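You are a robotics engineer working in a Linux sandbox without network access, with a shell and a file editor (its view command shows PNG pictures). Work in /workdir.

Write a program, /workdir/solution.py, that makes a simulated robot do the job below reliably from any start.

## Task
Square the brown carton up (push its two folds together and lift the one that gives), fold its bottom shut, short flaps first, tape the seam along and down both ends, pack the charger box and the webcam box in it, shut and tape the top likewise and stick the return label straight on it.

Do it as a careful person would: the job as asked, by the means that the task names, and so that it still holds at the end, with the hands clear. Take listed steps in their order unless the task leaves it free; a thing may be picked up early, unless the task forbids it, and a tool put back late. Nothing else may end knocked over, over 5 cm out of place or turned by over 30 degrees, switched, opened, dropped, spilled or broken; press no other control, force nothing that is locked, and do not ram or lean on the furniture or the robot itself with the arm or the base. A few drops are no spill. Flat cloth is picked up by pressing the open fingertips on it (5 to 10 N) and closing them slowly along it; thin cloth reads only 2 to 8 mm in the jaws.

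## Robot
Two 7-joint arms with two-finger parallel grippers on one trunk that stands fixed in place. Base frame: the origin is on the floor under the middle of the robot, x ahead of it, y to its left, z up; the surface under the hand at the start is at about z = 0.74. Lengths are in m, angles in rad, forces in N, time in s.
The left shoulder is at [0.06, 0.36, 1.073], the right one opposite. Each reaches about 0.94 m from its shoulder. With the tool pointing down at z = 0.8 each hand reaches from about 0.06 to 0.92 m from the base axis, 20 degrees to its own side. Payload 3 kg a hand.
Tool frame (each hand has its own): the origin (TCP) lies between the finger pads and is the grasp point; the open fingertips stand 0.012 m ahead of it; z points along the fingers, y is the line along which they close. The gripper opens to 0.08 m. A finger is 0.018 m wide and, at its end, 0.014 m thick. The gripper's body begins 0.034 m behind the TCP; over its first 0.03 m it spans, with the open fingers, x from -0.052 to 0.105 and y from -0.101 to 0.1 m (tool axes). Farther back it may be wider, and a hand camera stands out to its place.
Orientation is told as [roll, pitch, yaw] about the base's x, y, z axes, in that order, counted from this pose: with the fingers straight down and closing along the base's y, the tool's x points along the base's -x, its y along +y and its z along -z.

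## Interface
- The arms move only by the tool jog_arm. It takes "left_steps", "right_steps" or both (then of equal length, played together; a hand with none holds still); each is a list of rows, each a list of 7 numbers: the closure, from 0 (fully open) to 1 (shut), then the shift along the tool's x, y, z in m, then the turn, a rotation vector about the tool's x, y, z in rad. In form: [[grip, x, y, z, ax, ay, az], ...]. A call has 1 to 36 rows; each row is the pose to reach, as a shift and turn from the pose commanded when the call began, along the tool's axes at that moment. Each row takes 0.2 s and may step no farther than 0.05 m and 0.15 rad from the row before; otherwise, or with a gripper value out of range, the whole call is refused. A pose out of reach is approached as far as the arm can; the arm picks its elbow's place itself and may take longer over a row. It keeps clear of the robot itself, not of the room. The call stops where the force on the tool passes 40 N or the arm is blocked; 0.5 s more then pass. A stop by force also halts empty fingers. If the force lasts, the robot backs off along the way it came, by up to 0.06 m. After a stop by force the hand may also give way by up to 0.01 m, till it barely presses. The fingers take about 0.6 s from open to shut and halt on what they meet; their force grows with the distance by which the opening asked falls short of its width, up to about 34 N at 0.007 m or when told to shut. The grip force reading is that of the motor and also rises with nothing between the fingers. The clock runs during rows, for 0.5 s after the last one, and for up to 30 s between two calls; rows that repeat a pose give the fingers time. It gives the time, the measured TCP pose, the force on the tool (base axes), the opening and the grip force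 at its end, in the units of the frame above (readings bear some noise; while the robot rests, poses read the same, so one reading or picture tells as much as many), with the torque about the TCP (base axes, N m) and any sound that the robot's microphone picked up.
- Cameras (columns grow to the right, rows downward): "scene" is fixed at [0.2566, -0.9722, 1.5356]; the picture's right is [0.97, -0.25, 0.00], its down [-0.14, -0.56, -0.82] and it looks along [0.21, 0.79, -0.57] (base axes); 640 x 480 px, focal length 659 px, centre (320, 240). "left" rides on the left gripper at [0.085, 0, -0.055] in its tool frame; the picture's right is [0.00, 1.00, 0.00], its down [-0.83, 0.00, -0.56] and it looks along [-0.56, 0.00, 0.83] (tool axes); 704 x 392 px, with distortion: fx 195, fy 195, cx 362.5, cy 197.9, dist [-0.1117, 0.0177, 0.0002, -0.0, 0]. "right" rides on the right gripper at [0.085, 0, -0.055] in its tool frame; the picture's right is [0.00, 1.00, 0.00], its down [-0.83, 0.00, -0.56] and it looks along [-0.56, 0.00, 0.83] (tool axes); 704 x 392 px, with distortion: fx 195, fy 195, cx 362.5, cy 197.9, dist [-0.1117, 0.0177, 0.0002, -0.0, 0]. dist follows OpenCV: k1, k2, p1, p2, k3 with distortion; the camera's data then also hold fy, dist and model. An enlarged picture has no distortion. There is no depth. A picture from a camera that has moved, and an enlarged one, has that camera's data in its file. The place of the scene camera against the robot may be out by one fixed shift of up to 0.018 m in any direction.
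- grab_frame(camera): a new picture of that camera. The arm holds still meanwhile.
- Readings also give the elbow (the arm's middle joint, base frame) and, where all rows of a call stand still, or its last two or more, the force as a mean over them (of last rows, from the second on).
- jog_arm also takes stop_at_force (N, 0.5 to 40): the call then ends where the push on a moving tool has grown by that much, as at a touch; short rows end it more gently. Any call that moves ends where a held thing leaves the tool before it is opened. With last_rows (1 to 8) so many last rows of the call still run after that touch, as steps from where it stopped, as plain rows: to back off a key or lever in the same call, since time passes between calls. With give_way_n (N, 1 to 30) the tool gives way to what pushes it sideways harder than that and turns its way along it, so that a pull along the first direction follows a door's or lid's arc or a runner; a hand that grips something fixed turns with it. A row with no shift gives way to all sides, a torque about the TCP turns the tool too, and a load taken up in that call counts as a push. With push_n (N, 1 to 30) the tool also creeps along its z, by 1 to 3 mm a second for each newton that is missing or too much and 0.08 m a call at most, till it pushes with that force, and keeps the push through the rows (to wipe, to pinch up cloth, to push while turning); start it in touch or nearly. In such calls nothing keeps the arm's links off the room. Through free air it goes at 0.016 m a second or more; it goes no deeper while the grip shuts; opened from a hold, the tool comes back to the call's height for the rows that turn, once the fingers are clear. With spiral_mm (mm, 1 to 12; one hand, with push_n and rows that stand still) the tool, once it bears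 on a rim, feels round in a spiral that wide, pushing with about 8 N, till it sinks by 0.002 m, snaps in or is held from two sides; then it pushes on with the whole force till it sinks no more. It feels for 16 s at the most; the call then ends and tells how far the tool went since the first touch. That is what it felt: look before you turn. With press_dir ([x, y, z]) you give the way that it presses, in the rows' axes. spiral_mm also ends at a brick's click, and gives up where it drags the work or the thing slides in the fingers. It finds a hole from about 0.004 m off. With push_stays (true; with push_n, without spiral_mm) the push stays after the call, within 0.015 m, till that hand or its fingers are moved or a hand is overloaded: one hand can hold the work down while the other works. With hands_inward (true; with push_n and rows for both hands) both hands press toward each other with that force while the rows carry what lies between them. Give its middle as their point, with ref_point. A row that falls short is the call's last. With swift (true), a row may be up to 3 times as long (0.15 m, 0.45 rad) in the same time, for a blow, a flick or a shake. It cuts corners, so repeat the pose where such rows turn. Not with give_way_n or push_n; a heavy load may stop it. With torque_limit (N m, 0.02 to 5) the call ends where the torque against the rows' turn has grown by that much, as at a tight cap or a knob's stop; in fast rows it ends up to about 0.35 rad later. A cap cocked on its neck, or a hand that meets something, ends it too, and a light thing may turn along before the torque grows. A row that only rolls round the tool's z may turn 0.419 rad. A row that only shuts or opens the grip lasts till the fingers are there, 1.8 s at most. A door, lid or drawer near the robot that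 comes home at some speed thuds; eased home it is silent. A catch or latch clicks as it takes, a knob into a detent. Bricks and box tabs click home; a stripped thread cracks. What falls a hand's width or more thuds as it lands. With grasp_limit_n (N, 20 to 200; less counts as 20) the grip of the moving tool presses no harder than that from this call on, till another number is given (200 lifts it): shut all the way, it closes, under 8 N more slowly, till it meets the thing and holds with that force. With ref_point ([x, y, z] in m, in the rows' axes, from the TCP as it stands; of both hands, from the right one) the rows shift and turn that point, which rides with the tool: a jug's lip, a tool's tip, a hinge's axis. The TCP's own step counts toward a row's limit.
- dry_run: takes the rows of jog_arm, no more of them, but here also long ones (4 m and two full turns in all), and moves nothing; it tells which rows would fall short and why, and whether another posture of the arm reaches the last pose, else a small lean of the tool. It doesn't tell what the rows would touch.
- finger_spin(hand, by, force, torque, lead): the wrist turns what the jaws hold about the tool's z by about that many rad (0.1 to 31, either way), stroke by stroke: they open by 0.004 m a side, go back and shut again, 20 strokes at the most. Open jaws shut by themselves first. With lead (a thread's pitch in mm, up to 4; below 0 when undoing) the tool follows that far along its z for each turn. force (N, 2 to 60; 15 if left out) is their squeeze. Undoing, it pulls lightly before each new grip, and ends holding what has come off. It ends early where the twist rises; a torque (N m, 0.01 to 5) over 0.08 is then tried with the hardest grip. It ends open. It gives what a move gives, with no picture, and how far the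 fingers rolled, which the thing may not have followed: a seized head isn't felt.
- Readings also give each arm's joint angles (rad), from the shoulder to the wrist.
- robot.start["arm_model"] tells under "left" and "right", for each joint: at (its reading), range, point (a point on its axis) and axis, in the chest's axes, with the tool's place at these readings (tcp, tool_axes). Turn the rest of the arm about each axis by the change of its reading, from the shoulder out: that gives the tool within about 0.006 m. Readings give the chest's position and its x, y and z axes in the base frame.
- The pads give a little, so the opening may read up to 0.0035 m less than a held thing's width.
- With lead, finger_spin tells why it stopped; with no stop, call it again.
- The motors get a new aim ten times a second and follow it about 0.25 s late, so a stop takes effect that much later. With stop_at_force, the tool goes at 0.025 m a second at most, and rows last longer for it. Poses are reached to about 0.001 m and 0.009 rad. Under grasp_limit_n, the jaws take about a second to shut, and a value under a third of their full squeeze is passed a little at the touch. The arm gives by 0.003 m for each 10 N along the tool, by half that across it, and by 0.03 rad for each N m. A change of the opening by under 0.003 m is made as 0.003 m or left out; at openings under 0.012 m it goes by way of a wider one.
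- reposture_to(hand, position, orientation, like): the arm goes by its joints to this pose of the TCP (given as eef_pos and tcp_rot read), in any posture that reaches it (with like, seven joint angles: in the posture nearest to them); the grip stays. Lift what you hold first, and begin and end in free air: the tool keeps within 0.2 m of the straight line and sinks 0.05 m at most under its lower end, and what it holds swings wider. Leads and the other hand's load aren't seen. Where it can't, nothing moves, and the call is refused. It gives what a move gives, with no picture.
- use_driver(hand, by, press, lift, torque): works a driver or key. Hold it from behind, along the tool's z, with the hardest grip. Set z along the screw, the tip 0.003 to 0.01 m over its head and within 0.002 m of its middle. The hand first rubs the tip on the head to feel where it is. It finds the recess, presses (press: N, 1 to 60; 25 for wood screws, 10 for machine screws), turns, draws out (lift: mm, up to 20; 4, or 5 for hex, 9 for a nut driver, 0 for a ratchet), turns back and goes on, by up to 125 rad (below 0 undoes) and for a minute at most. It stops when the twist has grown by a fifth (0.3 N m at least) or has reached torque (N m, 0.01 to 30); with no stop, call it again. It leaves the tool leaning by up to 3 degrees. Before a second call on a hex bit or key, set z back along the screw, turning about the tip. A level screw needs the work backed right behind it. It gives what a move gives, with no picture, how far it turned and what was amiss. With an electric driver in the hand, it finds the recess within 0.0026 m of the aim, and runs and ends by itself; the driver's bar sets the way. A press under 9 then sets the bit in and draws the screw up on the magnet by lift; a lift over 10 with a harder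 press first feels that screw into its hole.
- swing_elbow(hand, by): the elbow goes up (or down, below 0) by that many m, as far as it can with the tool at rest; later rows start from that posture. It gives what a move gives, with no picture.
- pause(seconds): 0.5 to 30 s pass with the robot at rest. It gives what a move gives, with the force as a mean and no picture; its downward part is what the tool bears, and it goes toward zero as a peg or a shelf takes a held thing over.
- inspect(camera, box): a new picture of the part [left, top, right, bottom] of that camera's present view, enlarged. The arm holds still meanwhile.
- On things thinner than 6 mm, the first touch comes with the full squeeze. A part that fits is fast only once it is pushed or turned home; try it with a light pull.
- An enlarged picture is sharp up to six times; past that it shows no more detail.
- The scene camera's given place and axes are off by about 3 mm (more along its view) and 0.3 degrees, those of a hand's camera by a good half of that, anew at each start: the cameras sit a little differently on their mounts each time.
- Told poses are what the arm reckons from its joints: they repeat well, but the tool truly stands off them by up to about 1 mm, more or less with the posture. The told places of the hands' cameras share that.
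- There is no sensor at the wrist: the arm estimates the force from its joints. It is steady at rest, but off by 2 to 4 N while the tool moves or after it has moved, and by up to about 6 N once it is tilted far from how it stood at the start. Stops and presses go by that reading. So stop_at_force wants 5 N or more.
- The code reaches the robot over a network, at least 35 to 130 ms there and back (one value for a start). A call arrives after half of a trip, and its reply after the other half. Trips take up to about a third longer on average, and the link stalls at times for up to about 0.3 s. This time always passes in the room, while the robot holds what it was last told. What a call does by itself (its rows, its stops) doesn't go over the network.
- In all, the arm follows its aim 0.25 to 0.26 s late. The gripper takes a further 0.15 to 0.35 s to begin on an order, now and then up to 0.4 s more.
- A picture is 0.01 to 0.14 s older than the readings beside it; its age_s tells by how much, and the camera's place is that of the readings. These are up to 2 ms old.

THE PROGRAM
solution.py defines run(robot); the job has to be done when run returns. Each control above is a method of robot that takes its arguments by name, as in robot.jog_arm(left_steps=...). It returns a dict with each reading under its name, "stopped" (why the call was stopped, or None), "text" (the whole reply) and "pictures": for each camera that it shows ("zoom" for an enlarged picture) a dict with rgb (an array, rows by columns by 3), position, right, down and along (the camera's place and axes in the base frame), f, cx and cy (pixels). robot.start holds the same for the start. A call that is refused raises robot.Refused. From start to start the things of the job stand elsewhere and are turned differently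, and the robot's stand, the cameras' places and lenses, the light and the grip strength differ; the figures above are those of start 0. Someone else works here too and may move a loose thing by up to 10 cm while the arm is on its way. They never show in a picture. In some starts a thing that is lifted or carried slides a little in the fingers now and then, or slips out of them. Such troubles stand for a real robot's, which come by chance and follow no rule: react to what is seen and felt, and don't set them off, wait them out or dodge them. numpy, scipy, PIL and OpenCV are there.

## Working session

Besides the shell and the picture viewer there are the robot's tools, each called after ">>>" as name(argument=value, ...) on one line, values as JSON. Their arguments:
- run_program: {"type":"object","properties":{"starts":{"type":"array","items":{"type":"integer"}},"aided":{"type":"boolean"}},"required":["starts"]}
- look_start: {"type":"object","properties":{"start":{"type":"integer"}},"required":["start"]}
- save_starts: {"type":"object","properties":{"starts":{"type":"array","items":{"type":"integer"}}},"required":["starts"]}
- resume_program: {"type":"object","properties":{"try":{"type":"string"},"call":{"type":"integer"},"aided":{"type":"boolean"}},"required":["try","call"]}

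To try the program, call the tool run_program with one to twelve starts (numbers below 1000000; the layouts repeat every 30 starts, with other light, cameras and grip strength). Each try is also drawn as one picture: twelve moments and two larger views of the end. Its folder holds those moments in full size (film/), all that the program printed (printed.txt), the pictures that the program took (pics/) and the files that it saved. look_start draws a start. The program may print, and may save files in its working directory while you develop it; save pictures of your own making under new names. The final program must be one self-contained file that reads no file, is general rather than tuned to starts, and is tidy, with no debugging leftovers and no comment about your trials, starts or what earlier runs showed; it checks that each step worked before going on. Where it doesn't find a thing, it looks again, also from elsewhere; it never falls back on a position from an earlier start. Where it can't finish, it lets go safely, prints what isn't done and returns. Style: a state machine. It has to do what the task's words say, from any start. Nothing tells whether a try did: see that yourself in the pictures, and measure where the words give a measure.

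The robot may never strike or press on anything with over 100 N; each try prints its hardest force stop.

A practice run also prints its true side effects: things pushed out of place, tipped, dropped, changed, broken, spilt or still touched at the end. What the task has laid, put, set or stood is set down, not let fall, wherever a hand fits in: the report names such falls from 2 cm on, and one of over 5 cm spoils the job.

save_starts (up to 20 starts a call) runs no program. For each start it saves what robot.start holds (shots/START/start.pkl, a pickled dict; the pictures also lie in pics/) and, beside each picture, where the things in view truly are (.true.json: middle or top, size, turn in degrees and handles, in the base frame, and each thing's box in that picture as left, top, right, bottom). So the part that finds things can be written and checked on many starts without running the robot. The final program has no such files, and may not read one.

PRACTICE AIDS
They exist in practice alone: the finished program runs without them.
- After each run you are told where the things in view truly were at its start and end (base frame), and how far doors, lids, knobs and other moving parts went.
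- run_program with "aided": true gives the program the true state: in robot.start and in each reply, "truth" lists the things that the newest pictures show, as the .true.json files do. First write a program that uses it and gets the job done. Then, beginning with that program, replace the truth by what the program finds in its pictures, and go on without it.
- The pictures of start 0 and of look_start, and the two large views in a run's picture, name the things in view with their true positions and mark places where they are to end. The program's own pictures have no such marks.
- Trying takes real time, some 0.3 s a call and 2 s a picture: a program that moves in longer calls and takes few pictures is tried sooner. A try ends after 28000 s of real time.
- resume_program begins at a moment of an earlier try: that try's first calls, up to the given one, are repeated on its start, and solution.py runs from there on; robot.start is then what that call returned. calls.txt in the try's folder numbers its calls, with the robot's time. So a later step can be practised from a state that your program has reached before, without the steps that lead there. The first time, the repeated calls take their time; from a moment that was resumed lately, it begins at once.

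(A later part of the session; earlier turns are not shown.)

```bash
cd /workdir; ls; wc -l src/*
```

```text
dev
pics
runs
shots
solution.py
src
start0
tmp
  125 src/a_geo.py
  116 src/b_arm.py
  111 src/c_plan.py
  249 src/d_moves.py
   90 src/e_rig.py
  268 src/f_see.py
  101 src/g_eyes.py
   82 src/g_stroke.py
  410 src/h_job.py
 1552 total
```

```bash
cd /workdir; cat src/a_geo.py src/b_arm.py src/c_plan.py
```

```text
"""Erect, pack, tape and label a carton with two arms.

The job is a state machine (class Job). Each state looks at the things it needs, plans postures that
keep the arms clear of the room and of each other, acts, and checks the outcome before it hands on.

Places on the table are frames with x pointing away from the robot, y to the left and z up from the
table top. The carton's length runs along the y of its frame.
"""
import itertools
import math
import re
from collections import namedtuple

import cv2
import numpy as np
from scipy.optimize import minimize
from scipy.spatial.transform import Rotation

X, Y, Z = np.eye(3)
DOWN = np.diag([-1.0, 1.0, -1.0])
HANDS = {'left': 1, 'right': -1}
TABLE_Z = 0.74
FINGERTIP = 0.012

# Carton, between the creases
BOARD = 0.0035
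LENGTH, WIDTH, FLAP = 0.22, 0.15, 0.076
LONG_WALL, SHORT_WALL = 0.101, 0.094
END, SIDE = LENGTH / 2 + BOARD, WIDTH / 2 + BOARD


# ---------------------------------------------------------------- geometry

def vec(*values):
    return np.array(values, float)


def unit(v):
    return v / np.linalg.norm(v)


def sind(degrees):
    return math.sin(math.radians(degrees))


def cosd(degrees):
    return math.cos(math.radians(degrees))


def rot(axis, degrees):
    return Rotation.from_rotvec(axis * math.radians(degrees)).as_matrix()


def axes(z, x):
    """Axes with the given z, and with x as near as can be to the given one."""
    z = unit(z)
    x = unit(x - (x @ z) * z)
    return np.column_stack([x, np.cross(z, x), z])


def wrap(degrees, period=360):
    return (degrees + period / 2) % period - period / 2


class Pose(namedtuple('Pose', 'p R')):
    def __matmul__(self, other):
        if isinstance(other, Pose):
            return Pose(self.p + self.R @ other.p, self.R @ other.R)
        return other @ self.R.T + self.p

    def inverse(self):
        return Pose(-self.p @ self.R, self.R.T)

    def shifted(self, by):
        return Pose(self.p + by, self.R)

    def gap_to(self, other):
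        """Distance and angle (rad) to another pose."""
        return np.linalg.norm(other.p - self.p), Rotation.from_matrix(self.R.T @ other.R).magnitude()

    def toward(self, other, share):
        turn = Rotation.from_matrix(self.R.T @ other.R).as_rotvec()
        return Pose(self.p + share * (other.p - self.p), self.R @ Rotation.from_rotvec(share * turn).as_matrix())

    @property
    def yaw(self):
        return math.degrees(math.atan2(self.R[1, 0], self.R[0, 0]))


def spot(x, y, yaw):
    """A place on the table."""
    return Pose(vec(x, y, TABLE_Z), rot(Z, yaw))


def with_tips_at(point, R):
    return Pose(point - FINGERTIP * R[:, 2], R)


def placed(frame, step):
    """A step ({hand: pose}) told in a frame, as one in the base frame."""
    return {hand: frame @ pose for hand, pose in step.items()}


def subdivide(steps, stride, turn):
    """The steps after the first, with more put between so that none is longer than stride or turn."""
    fine = []
    for old, new in zip(steps, steps[1:]):
        gaps = [old[hand].gap_to(new[hand]) for hand in new]
        count = max(1, *(math.ceil(max(far / stride, angle / turn) - 1e-6) for far, angle in gaps))
        fine += [{hand: old[hand].toward(new[hand], k / count) for hand in new} for k in range(1, count + 1)]
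    return fine


class Block(namedtuple('Block', 'pose half berth')):
    """A box that the arms keep clear of; berth is the distance that is comfortable for a hand."""

    @classmethod
    def on(cls, place, low, high, berth=0.03):
        low, high = vec(*low), vec(*high)
        return cls(Pose(place @ ((low + high) / 2), place.R), (high - low) / 2, berth)

    def clearance(self, centres, radii):
        out = np.abs((centres - self.pose.p) @ self.pose.R) - self.half
        return (np.linalg.norm(np.maximum(out, 0), axis=-1) + np.minimum(out.max(-1), 0) - radii).min(-1)


# ---------------------------------------------------------------- arms

# Balls (x, y, z, radius) that cover the hand and the last links, in the tool frame
HAND_BALLS = np.array(
    [(0, y, z, 0.03) for y in (-0.075, -0.038, 0, 0.038, 0.075) for z in (-0.064, -0.082)]
    + [(-0.036, 0, -0.07, 0.02), (-0.055, 0, -0.125, 0.028), (0.085, 0, -0.055, 0.022), (0.05, 0, -0.085, 0.014),
       (0, -0.075, -0.128, 0.03)]
    + [(0, 0, z, 0.05) for z in (-0.13, -0.17, -0.21)] + [(0, 0, -0.26, 0.058)])
UPPER_ARM, LINKS, WRIST_ON, HAND = slice(0, 6), slice(7, 16), slice(13, None), slice(16, None)


def hand_balls(width):
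    fingers = [(0, side * (width / 2 + out), z, radius) for side in (-1, 1)
               for out, z, radius in ((0.006, 0.002, 0.0105), (0.012, -0.013, 0.012), (0.02, -0.028, 0.014))]
    return np.vstack([HAND_BALLS, fingers])


class Arm:
    """Kinematics of one arm. Joint angles come in arrays of any number of postures."""

    def __init__(self, hand, start):
        model, chest = start['arm_model'][hand], vec(*start['chest position'])
        left, _, right = np.linalg.svd(np.transpose(model['tool_axes']))
        self.hand = hand
        self.at = vec(*model['at'])
        self.low, self.high = np.transpose(model['range'])
        self.points = chest + model['point']
        self.axes = np.array([unit(vec(*axis)) for axis in model['axis']])
        self.tool = Pose(chest + model['tcp'], left @ right)
        self.skew = np.array([np.cross(axis, -np.eye(3)) for axis in self.axes])
        self.plate_side = -HANDS[hand] * np.sign(self.axes[5] @ Y)

    def forward(self, q):
        """Tool position and axes, and a point and the axis of each joint."""
        shape = q.shape[:-1]
        R, shift = np.broadcast_to(np.eye(3), shape + (3, 3)), np.zeros(shape + (3,))
        points, directions = np.empty(shape + (7, 3)), np.empty(shape + (7, 3))
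        for i, skew in enumerate(self.skew):
            points[..., i, :], directions[..., i, :] = R @ self.points[i] + shift, R @ self.axes[i]
            angle = (q[..., i] - self.at[i])[..., None, None]
            R = R @ (np.eye(3) + np.sin(angle) * skew + (1 - np.cos(angle)) * (skew @ skew))
            shift = points[..., i, :] - R @ self.points[i]
        return R @ self.tool.p + shift, R @ self.tool.R, points, directions

    def pose(self, q):
        return Pose(*self.forward(q)[:2])

    def solve(self, q, pose, rounds):
        """Moves postures to a pose by the least joint motion, as the arm itself does. Also gives what is left."""
        for _ in range(rounds):
            p, R, points, directions = self.forward(q)
            turn = pose.R @ R.swapaxes(1, 2)
            turn = np.stack([turn[:, i, j] - turn[:, j, i] for i, j in ((2, 1), (0, 2), (1, 0))], 1) / 2
            error = np.hstack([pose.p - p, 0.3 * turn])
            jacobian = np.concatenate([np.cross(directions, p[:, None] - points), 0.3 * directions], 2)
            weights = np.linalg.solve(jacobian.swapaxes(1, 2) @ jacobian + 1e-5 * np.eye(6), error[..., None])
            change = (jacobian @ weights)[..., 0]
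            change /= np.maximum(1, np.abs(change).max(1, keepdims=True) / 0.5)
            q = np.clip(q + change, self.low, self.high)
        return q, np.linalg.norm(error, axis=1) + np.linalg.norm(R - pose.R, axis=(1, 2)) / 50

    def postures(self, pose, count=80):
        """A spread of postures that reach a pose, the elbow above the table and on the arm's own side."""
        seeds = np.random.default_rng(0).uniform([-1.5, -1, -1.3, 1, -2, 0.3, self.low[6]],
                                                 [1.5, 1, 1.3, 2.7, 2, 2.5, self.high[6]], (count, 7))
        q, miss = self.solve(seeds, pose, 25)
        elbow = self.forward(q)[2][:, 3]
        q = q[(miss < 1e-3) & (self.slack(q) > 0.03) & (elbow[:, 2] > 0.95) & (elbow[:, 1] * HANDS[self.hand] > 0)]
        distinct = []
        for posture in q:
            if all(np.abs(posture - other).max() > 0.15 for other in distinct):
                distinct.append(posture)
        return np.array(distinct).reshape(-1, 7)

    def follow(self, q, poses):
        """Joint paths (posture, pose, joint) through the poses, for those of the postures that get through."""
        paths = q[:, None][:, :0]
        for pose in poses:
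            if len(q):
                new, miss = self.solve(q, pose, 3)
                through = (miss < 2e-3) & (np.abs(new - q).max(1) < 0.6)
                q = new[through]
                paths = np.concatenate([paths[through], q[:, None]], 1)
        return paths

    def slack(self, q):
        """Distance (rad) from the nearest joint limit."""
        return np.minimum(q - self.low, self.high - q).min(-1)

    def balls(self, q, tool_balls):
        """Centres and radii of balls that cover the arm; those of the hand come last."""
        p, R, points, directions = self.forward(q)
        shoulder, elbow, wrist = (points[..., i, :] for i in (0, 3, 4))
        upper, hinge, fore, plate = (directions[..., i, :] for i in (2, 3, 4, 5))
        upper = upper * np.sign((upper * (elbow - shoulder)).sum(-1, keepdims=True))
        fore = fore * np.sign((fore * (wrist - elbow)).sum(-1, keepdims=True))
        plate = plate * self.plate_side
        links = ([(shoulder - d * Z, 0.075) for d in (0.1, 0.2)]
                 + [(shoulder + d * directions[..., 1, :], 0.068) for d in (-0.06, 0.06)]
                 + [(shoulder + d * upper, 0.063) for d in (0.1, 0.17, 0.25)]
                 + [(elbow + d * hinge, 0.064) for d in (-0.055, 0.055)]
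                 + [(wrist - d * fore, 0.06) for d in (0.36, 0.29, 0.22)]
                 + [(wrist - 0.15 * fore + 0.04 * plate, 0.05), (wrist - 0.08 * fore + 0.075 * plate, 0.045),
                    (wrist + 0.075 * plate, 0.058), (wrist - 0.005 * plate, 0.06)])
        hand = p[..., None, :] + tool_balls[:, :3] @ R.swapaxes(-1, -2)
        centres = np.concatenate([np.stack([centre for centre, _ in links], -2), hand], -2)
        return centres, np.concatenate([[radius for _, radius in links], tool_balls[:, 3]])


def ball_gap(one, other):
    """Least distance between two sets of balls, for each moment."""
    (a, radii_a), (b, radii_b) = one, other
    squares = (a * a).sum(-1)[..., :, None] + (b * b).sum(-1)[..., None, :] - 2 * a @ b.swapaxes(-1, -2)
    return (np.sqrt(np.maximum(squares, 0)) - radii_a[:, None] - radii_b).min((-1, -2))


# ---------------------------------------------------------------- planning

Plan = namedtuple('Plan', 'merit postures why')
Scene = namedtuple('Scene', 'avoided touched')


class Planner:
    """Rates paths by how far they keep the arms from joint limits, obstacles and each other.

    A merit of 0 means touching; it nears 1 as all margins grow. A scene names the blocks that are avoided
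    altogether, and those that the hands may touch and only the links have to stay clear of.
    """

    def __init__(self, start):
        self.arms = {hand: Arm(hand, start) for hand in HANDS}
        self.tool_balls = dict.fromkeys(HANDS, hand_balls(0.08))
        self.random = np.random.default_rng(0)
        self.parked = {hand: arm.solve(vec(0, -0.6, 0, 2.4, 0, 1.2, 0)[None],
                                       Pose(vec(0.4, 0.47 * HANDS[hand], 1.17), DOWN), 20)[0][0]
                       for hand, arm in self.arms.items()}

    def balls(self, hand, q):
        return self.arms[hand].balls(q, self.tool_balls[hand])

    @staticmethod
    def margins(balls, scene):
        """Clearances by name, in units of what counts as comfortable."""
        def part(which):
            return balls[0][..., which, :], balls[1][which]
        margins = {'own arm': ball_gap(part(UPPER_ARM), part(WRIST_ON)) / 0.04}
        for name, block in scene.avoided.items():
            margins[name] = np.minimum(block.clearance(*part(LINKS)) / 0.04, block.clearance(*part(HAND)) / block.berth)
        for name, block in scene.touched.items():
            margins[name] = block.clearance(*part(LINKS)) / 0.04
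        return margins

    def choices(self, hand, poses, scene, posture):
        """The better ways for one arm to follow the poses, as (merit, cost, start posture, balls, tightest margin)."""
        arm = self.arms[hand]
        paths = arm.follow(arm.postures(poses[0]), poses)
        if not len(paths):
            return []
        centres, radii = self.balls(hand, paths)
        margins = {**self.margins((centres, radii), scene), 'joint limit': arm.slack(paths) / 0.25}
        margins = {name: margin.min(1) for name, margin in margins.items()}
        merits = np.tanh(np.min(list(margins.values()), 0))
        costs = 0.03 * np.abs(paths[..., [2, 4]]).mean((1, 2)) + 0.01 * np.abs(paths[:, 0] - posture).max(1)
        return [(merits[i], costs[i], paths[i, 0], (centres[i], radii),
                 f'{hand} {min(margins, key=lambda name: margins[name][i])}') for i in np.argsort(costs - merits)[:10]]

    def rate(self, steps, scene, postures):
        """The best start postures for the steps. An arm that takes no part stays in the given posture."""
        fine = steps[:1] + subdivide(steps, 0.04, 0.17)
        choices = {}
        for hand in HANDS:
            if hand in steps[0]:
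                choices[hand] = self.choices(hand, [step[hand] for step in fine], scene, postures[hand])
            else:
                choices[hand] = [(1.0, 0.0, postures[hand], self.balls(hand, postures[hand]), '')]
            if not choices[hand]:
                return Plan(-1.0, None, f'{hand} reach')
        best = Plan(-2.0, None, '')
        for left, right in itertools.product(*choices.values()):
            if min(left[0], right[0]) > best.merit:
                apart = math.tanh(ball_gap(left[3], right[3]).min() / 0.03)
                merit, why = min((left[0], left[4]), (right[0], right[4]), (apart, 'other arm'))
                merit = min(merit, 0.8 * merit + 0.1 * (left[0] + right[0])) - abs(merit) * (left[1] + right[1])
                best = max(best, Plan(merit, {'left': left[2], 'right': right[2]}, why), key=lambda plan: plan.merit)
        return best

    def leg(self, hand, goal, scene, postures):
        """A way by the joints for one arm: its merit and the postures to pass."""
        arm, start = self.arms[hand], postures[hand]
        other = next(self.balls(name, postures[name]) for name in HANDS if name != hand)
        shares = np.linspace(0, 1, 24)[:, None]
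        vias = ((start + goal) / 2)[None]
        for spread in (0.3, 0.6, None):
            paths = np.concatenate([start + (vias[:, None] - start) * shares,
                                    vias[:, None] + (goal - vias[:, None]) * shares], 1)
            balls = self.balls(hand, paths)
            ease = np.tanh(np.min([*self.margins(balls, scene).values(), ball_gap(balls, other) / 0.04], 0))
            lengths = np.linalg.norm(np.diff(paths, axis=1), axis=2).sum(1)
            best = np.argmax(ease.min(1) + 0.3 * ease.mean(1) - 0.03 * lengths)
            ends = min(ease[best, 0], ease[best, -1], 0.8)
            if spread is None or ease[best].min() > ends - 0.05:
                merit = ease[best].min() if ends < 0 else min(1.0, (ease[best].min() + 0.05) / (ends + 0.05))
                return merit, [vias[best], goal]
            middles = np.repeat([vias[best], (start + goal) / 2, self.parked[hand]], 25, 0)
            drawn = np.clip(middles + self.random.normal(0, spread, middles.shape), arm.low + 0.1, arm.high - 0.1)
            vias = np.vstack([vias[best], drawn])

    def route(self, goals, scene, postures):
        """Legs (hand, postures to pass) that bring both arms to their goals, one arm at a time, and their merit."""
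        moving = [(hand, goal) for hand, goal in goals.items() if np.abs(goal - postures[hand]).max() > 0.01]
        orders = [moving, moving[::-1]][:len(moving)]
        orders += [[(hand, self.parked[hand]), *(move for move in moving if move[0] != hand), (hand, goals[hand])]
                   for hand in HANDS]
        orders += [[*self.parked.items(), *goals.items()]]
        best = (-2.0, [])
        for order in orders if moving else [[]]:
            merit, legs, now = 1.0, [], dict(postures)
            for hand, goal in order:
                if merit > best[0]:
                    ease, passing = self.leg(hand, goal, scene, now)
                    merit, now[hand] = min(merit, ease), goal
                    legs.append((hand, passing))
            best = max(best, (merit, legs), key=lambda way: way[0])
            if best[0] > 0.8:
                break
        return best
```

```bash
cd /workdir; cat src/d_moves.py src/e_rig.py
```

```text
# ---------------------------------------------------------------- hand poses and strokes

def both(make):
    """A step for both hands from a function of the side (left 1, right -1)."""
    return {hand: make(side) for hand, side in HANDS.items()}


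def raised(step, by):
    return {hand: pose.shifted(by * Z) for hand, pose in step.items()}


def leaning(toward, degrees):
    """Tool axes with the camera on the given side, the fingers pointing down and that far toward it."""
    return axes(sind(degrees) * toward - cosd(degrees) * Z, toward)


def on_flat(height):
    """Fingertips on top of the flat carton."""
    return both(lambda side: with_tips_at(vec(0, side * 0.11, height), leaning(Y, 0)))


def on_folds(angle, tilt=0.0, slide=0.0, gap=0.0):
    """Fingertips on the two folds of the flat carton, as its walls open to an angle.

    The lower long wall may tilt up, and its crease on the table may slide toward the right hand.
    """
    crease = vec(0, (WIDTH - LENGTH) / 2 - slide, BOARD)
    rise = angle - tilt
    ease = 0.004 * np.clip((angle - 6) / 20, 0, 1) + BOARD * sind(min(angle, 90))
    sink = 0.005 * min(angle / 4, 1) - BOARD * (1 - cosd(rise))
    left, right = rot(X, -max(0, rise - 50)), rot(X, max(0, tilt - 18))
    out, up = 0.009 + gap + ease, 0.014 - BOARD
    return {'left': Pose(crease + LENGTH * vec(0, cosd(tilt), sind(tilt)) + left @ vec(0, out, up), left @ leaning(Y, 0)),
            'right': Pose(crease + WIDTH * vec(0, -cosd(rise), sind(rise)) + right @ vec(0, -out, up) - sink * Z,
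                          right @ leaning(Y, 0))}


def opening(angles, gap):
    """Opens the tube past square, so that it springs back to square."""
    return [on_folds(angle, np.interp(angle, (50, 85, 130), (0, 30, 35)), np.interp(angle, (50, 110), (0, 0.085)), gap)
            for angle in angles]


def letting_down(gap):
    return [on_folds(angle, np.interp(angle, (88, 96, 106, 130), (8, 10.5, 14, 35)), 0.085, gap)
            for angle in (126, 122, 118, 114, 110, 106, 101, 96, 92, 88)]


def squaring():
    return [raised(on_folds(0, gap=0.011), 0.17), on_folds(0, gap=0.005), *opening((25, 50, 70, 85, 110, 130), 0)]


def clamp(height, roll, tilt, gap, forward=0.0):
    """Fingertips against both end walls. Roll turns them about the carton's length, tilt about their own line."""
    def pose(side):
        R = axes(-side * Y, cosd(roll) * Z + sind(roll) * X) @ rot(Y, -tilt)
        return with_tips_at(vec(forward, side * (END + gap + 0.008 * abs(sind(tilt))), height), R)
    return both(pose)


class Turnover(namedtuple('Turnover', 'heights rolls tilts forward tops')):
    """A turn of the carton about its length between the two hands, which lean in from above at both ends of it.

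    Heights are those of the fingertips at the start, on the way and at the end, tops those of the carton before and
    after; forward is how far the fingertips end up beyond its middle.
    """

    def taking(self, gap):
        return clamp(self.heights[0], self.rolls[0], self.tilts[0], gap)

    def leaving(self, gap):
        return clamp(self.heights[2], self.rolls[1], self.tilts[1], gap, self.forward)

    def way(self, start, end, gap):
        """From the start place to just over the end place, in the base frame."""
        lifted = raised(self.taking(gap), self.heights[1] - self.heights[0])
        steps = [placed(start.toward(end, share), lifted) for share in np.linspace(0, 1, 4)]
        for share in np.linspace(0, 1, 13)[1:]:
            tilt = np.interp(share, (0, 1), self.tilts)
            steps.append(placed(end, clamp(self.heights[1], np.interp(share, (0, 1), self.rolls), tilt, gap,
                                           share * self.forward)))
        return steps + [placed(end, raised(self.leaving(gap), 0.012))]

    def outline(self, start, end):
        return [placed(start, raised(self.taking(0.04), self.tops[0] + 0.06 - self.heights[0])),
                placed(start, self.taking(0.02)), *self.way(start, end, 0),
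                placed(end, self.leaving(0)), placed(end, self.leaving(0.02)),
                placed(end, raised(self.leaving(0.04), self.tops[1] + 0.04 - self.heights[2]))]


TUBE = LONG_WALL + 2 * FLAP
BOTTOM_UP, UPRIGHT = 0.177, 0.1055
BOTTOM, LID = 0.179, 0.105
STANDING_UP = [Turnover((0.108, 0.18, TUBE / 2), (roll, roll + 90), tilts, 0.031, (WIDTH + 2 * BOARD, TUBE))
               for roll, tilts in ((-20, (45, 20)), (-45, (40, 28)), (-70, (20, 26)), (-120, (-20, 26)))]
TURNING_OVER = [Turnover((0.105, 0.16, 0.0755), (roll, roll + turn), (tilt, -45), 0.0, (0.18, 0.18))
                for roll, turn, tilt in ((15, -180, 40), (30, -180, 45), (-15, 180, 40), (0, -180, 50))]


def on_short_flaps(height):
    """Jaws round the two upright short flaps."""
    return both(lambda side: Pose(vec(-0.04 * side, side * (END - BOARD / 2), height), DOWN))


def carrying(crease, start, end):
    """Takes the carton by its short flaps from one place to another, in the base frame."""
    grip = on_short_flaps(crease - BOARD + FLAP - 0.014)
    return [placed(start, raised(grip, 0.12)), placed(start, grip),
            *(placed(start.toward(end, share), raised(grip, 0.008)) for share in np.linspace(0, 1, 5)),
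            placed(end, grip), placed(end, raised(grip, 0.07))]


def astride_ends(inside, height, lean):
    """Open hands astride the end walls, the inner fingertip that far inside; the right one may lean away."""
    def pose(side):
        R = rot(X, -5 * side) @ rot(Y, lean * (side < 0)) @ rot(Z, -15 * side) @ DOWN
        tip = vec(-0.0005 * lean * (side < 0), side * (LENGTH / 2 - inside), height)
        return with_tips_at(tip + 0.047 * side * R[:, 1], R)
    return both(pose)


def short_fold(crease, lean):
    """Folds the short flaps well past level, so that they spring back to level."""
    way = ((-0.035, 0.17), (-0.035, 0.055), (0.01, 0.055), (0.03, 0.045), (0.033, 0.02), (0.033, 0), (0.03, -0.015),
           (0.024, -0.033), (0.03, 0.01), (0.03, 0.06), (-0.03, 0.14))
    return [astride_ends(inside, crease - BOARD + up, lean) for inside, up in way]


def beside_sides(out, height, lean, near, face):
    """Shut hands leaning in over the long sides, hand `near` nearer the robot.

    The point (out, height) is the fingertips' inner edge for face 1, their outer edge for face -1.
    """
    def pose(side):
        way = X * (-1 if side == HANDS[near] else 1)
        R = leaning(way, -lean)
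        return with_tips_at(out * way + height * Z + 0.008 * face * R[:, 0], R)
    return both(pose)


def long_fold(crease, spread, near):
    """Folds the long flaps down level, from upright or from spread out."""
    way = [(0.15, 0.16), (0.15, 0.04), (0.13, 0.04), (0.11, 0.048)] if spread else [(0.11, 0.17), (0.11, 0.06)]
    for angle in (-15, 0, 10, 20, 30, 45, 60, 75, 90):
        reach = np.interp(angle, (0, 90), (0.058, 0.04))
        way.append((WIDTH / 2 - reach * sind(angle) + BOARD * cosd(angle), reach * cosd(angle) + BOARD * sind(angle)))
    return [beside_sides(out, crease + up, 30, near, 1) for out, up in way + [(0.05, 0.03), (0.08, 0.09), (0.1, 0.14)]]


def spreading(near):
    """Bends the long flaps outward, out of the way of the hand that packs."""
    arc = [(0.072 + 0.06 * sind(angle), 0.062 * cosd(angle)) for angle in (0, 10, 20, 30, 45, 60, 75, 90, 60, 30)]
    return [beside_sides(out, UPRIGHT + up, 22, near, -1) for out, up in [(0.062, 0.17), (0.062, 0.062), *arc, (0.1, 0.13)]]


def on_seam(along, height, lean):
    """Fingertips astride the seam."""
    return with_tips_at(vec(0, along, height), leaning(-Y, lean))


# The tape gun's frame: origin under the middle of the handle, x toward the nose, z up as it lies on its side
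ROLLER, ROLL = vec(0.233, -0.034, 0.029), vec(0.13, 0.024)
GUN_GRIP = Pose(vec(0.04, 0, ROLLER[2]), leaning(-X, -15))
GUN_BALLS = np.array([(*GUN_GRIP.inverse() @ vec(x, y, ROLLER[2]), radius) for x, y, radius in (
    (-0.05, 0, 0.018), (0.21, -0.025, 0.03), *((*ROLL + 0.028 * vec(cosd(t), sind(t)), 0.032) for t in range(0, 360, 60)))])


def rolling(along, height, lean):
    """The hand that holds the gun, its roller on the seam's plane and its handle leaning the way it goes (-y)."""
    R = axes(X, sind(lean) * Y - cosd(lean) * Z)
    return Pose(vec(0, along, height) - R @ ROLLER, R) @ GUN_GRIP


def holding(top):
    """Where the left hand holds the flaps while the tape is started, where it waits, and where it holds at the end."""
    return on_seam(-0.005, top, -10), on_seam(0.03, top + 0.06, 0).shifted(-0.19 * X), on_seam(0.075, top, 10)


def taping(top):
    """The outline of the stroke with the gun."""
    first, aside, last = holding(top)
    way = ((0.16, 0.12, -5, aside), (0.16, 0.12, -5, first.shifted(0.07 * Z)), (0.14, -0.04, -10, first),
           (0.12, -0.04, -10, first), (0.12, 0.01, -10, first), (0.063, 0.01, -10, first), (0.063, 0.01, -10, aside),
           (0, 0.01, 10, aside), (-0.09, 0.008, 40, aside), (-0.09, 0.008, 40, last), (-0.116, 0.006, 50, last),
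           (-0.116, -0.04, 50, last), (-0.116, -0.04, 40, last), (-0.16, -0.04, 40, last), (-0.2, 0.1, 30, last))
    return [{'left': left, 'right': rolling(along, top + up, lean)} for along, up, lean, left in way]


def taking_gun():
    return [{'right': pose} for pose in (GUN_GRIP.shifted(0.2 * Z), GUN_GRIP.shifted(0.05 * Z), GUN_GRIP)]


LABEL_HALF, LABEL_HEIGHT, LABEL_PINCH = vec(0.057, 0.038), 0.075, 0.013


def pitched(ahead, degrees, side):
    """Tool axes with the fingers pointing ahead and that far down, one finger over the other."""
    return axes(cosd(degrees) * ahead - sind(degrees) * Z, side * np.cross(Z, ahead))


def peeling(side):
    """Pinches the end of the label that sticks out of the feeder, and peels the label off."""
    pinch = with_tips_at(vec(LABEL_PINCH - LABEL_HALF[0], 0, LABEL_HEIGHT + 0.007), pitched(X, 32, side))
    return [{'left': pinch.shifted(vec(x, 0, z))}
            for x, z in ((-0.07, 0.08), (-0.04, 0), (0, 0), (-0.005, 0.01), (-0.02, 0.03), (-0.06, 0.08), (-0.09, 0.16))]


def laying(across, side):
    """Lets the label's far end down on the lid, and from there the rest of it."""
    way = ((0, 0.145, 45), (0, 0.09, 45), (0.01, 0.075, 45), (0.021, 0.062, 46), (0.03, 0.046, 48), (0.035, 0.03, 50),
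           (0.036, 0.021, 52))
    return [with_tips_at(vec(across, along, LID + up), pitched(-Y, pitch, side)) for along, up, pitch in way]


def dabbing(across, along, up, lean):
    """Shut fingertips on the lid."""
    R = leaning(-Y, -lean)
    return with_tips_at(vec(across, along, LID + up + 0.008 * sind(abs(lean))), R)


def labelling(across, side):
    """The left hand lays the label, the right one holds it down, and the left one draws its fingers off it."""
    lay, waiting, holding_down = laying(across, side), dabbing(across, -0.11, 0.12, 28), dabbing(across, -0.035, -0.002, 28)
    return ([{'left': pose, 'right': waiting} for pose in lay]
            + [{'left': lay[-1], 'right': holding_down.shifted(up * Z)} for up in (0.03, 0)]
            + [{'left': lay[-1].shifted(vec(0, y, z)), 'right': holding_down} for y, z in ((0.03, 0.012), (0.13, 0.1))])


def smoothing(across):
    """Dabs the label down from end to end."""
    return [{'right': dabbing(across, along, up, 5)} for along in np.linspace(-0.048, 0.048, 6) for up in (0.008, -0.003, -0.003, 0.008)]


class Parcel(namedtuple('Parcel', 'kind size leans offset rest')):
    """A box to pack: its colour and size, how the hand leans as it takes and leaves it, how far off its middle it is
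    taken, and how high the TCP is once the box rests in the carton."""

    def packing(self, place, turn, carton, facing):
        """From over the box to its place in the carton, in the base frame."""
        toward = rot(Z, turn) @ X
        take = place @ Pose(-self.offset * toward + (self.size[2] - 0.002) * Z, leaning(toward, self.leans[0]))
        leave = carton @ Pose(vec(-0.011 * facing, 0, self.rest), leaning(facing * X, self.leans[1]))
        over = [Pose(vec(*pose.p[:2], TABLE_Z + 0.26), pose.R) for pose in (take, leave)]
        return [{'left': pose} for pose in (take.shifted(0.17 * Z), take, *over, leave)]


PARCELS = {'charger box': Parcel('white', (0.125, 0.054, 0.036), (27, 10), 0.018, 0.06),
           'webcam box': Parcel('teal', (0.095, 0.05, 0.04), (10, 10), 0.011, 0.079)}

# ---------------------------------------------------------------- the robot

class Trouble(Exception):
    """A step did not work out."""


class Rig:
    """The robot with its newest readings and the poses it was last told; moves are given in the base frame."""

    def __init__(self, robot):
        self.robot = robot
        self.readings = dict(robot.start)
        self.aim = {hand: self.pose(hand) for hand in HANDS}
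        self.closure = dict.fromkeys(HANDS, 0.0)
        self.sounds = []

    def call(self, control, **arguments):
        reply = getattr(self.robot, control)(**arguments)
        self.readings.update(reply)
        self.sounds += re.findall(r'\w+', str(reply.get('heard') or ''))
        return reply

    def pose(self, hand):
        turn = Rotation.from_euler('xyz', self.readings[hand + '_tcp_rot']).as_matrix()
        return Pose(vec(*self.readings[hand + '_eef_pos']), turn @ DOWN)

    def force(self, hand):
        return vec(*self.readings[hand + '_wrist_force'])

    def width(self, hand):
        return self.readings[hand + '_width']

    @property
    def postures(self):
        return {hand: vec(*self.readings[hand + '_joint angles']) for hand in HANDS}

    def move(self, steps, stride=0.03, turn=0.12, closure=None, **options):
        """Takes the hands through the steps ({hand: pose}, one or a list). Gives why it was stopped, if it was."""
        steps = [steps] if isinstance(steps, dict) else list(steps)
        if closure is not None:
            self.closure.update(dict.fromkeys(steps[0], closure))
        fine = subdivide([self.aim, *steps], stride, turn)
        while fine:
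            count = next((i for i, step in enumerate(fine[:36])
                          if any(self.aim[hand].gap_to(pose)[1] > 1.3 for hand, pose in step.items())), 36)
            batch, fine = fine[:count], fine[count:]
            rows = {hand + '_steps': [self.row(hand, step[hand]) for step in batch] for hand in batch[0]}
            stopped = self.call('jog_arm', **rows, **options)['stopped']
            self.aim.update(batch[-1])
            if not stopped and any(pose.gap_to(self.pose(hand))[0] > 0.02 for hand, pose in batch[-1].items()):
                stopped = 'a hand fell short of its aim'
            if stopped:
                self.aim = {hand: self.pose(hand) for hand in HANDS}
                return stopped
        return None

    def row(self, hand, pose):
        change = self.aim[hand].inverse() @ pose
        return [self.closure[hand], *change.p.tolist(), *Rotation.from_matrix(change.R).as_rotvec().tolist()]

    def go(self, steps, **options):
        """A move that is not meant to be stopped."""
        stopped = self.move(steps, **options)
        if stopped:
            raise Trouble(f'a move was stopped: {stopped}')

    def grip(self, closure, *hands):
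        self.go([{hand: self.aim[hand] for hand in hands}] * 3, closure=closure)

    def wait(self, seconds):
        self.call('pause', seconds=seconds)

    def repose(self, hand, pose, like):
        """Goes by the joints to a pose, in the posture nearest to the given one. Tells whether the robot took it on."""
        try:
            stopped = self.call('reposture_to', hand=hand, position=pose.p.tolist(), like=like.tolist(),
                                orientation=Rotation.from_matrix(pose.R @ DOWN).as_euler('xyz').tolist())['stopped']
        except self.robot.Refused:
            return False
        self.aim[hand] = pose
        if stopped:
            self.aim = {hand: self.pose(hand) for hand in HANDS}
            raise Trouble(f'a change of posture was stopped: {stopped}')
        return True

    def picture(self, camera, box=None):
        if box is None:
            return self.call('grab_frame', camera=camera)['pictures'][camera]
        return self.call('inspect', camera=camera, box=box)['pictures']['zoom']
```

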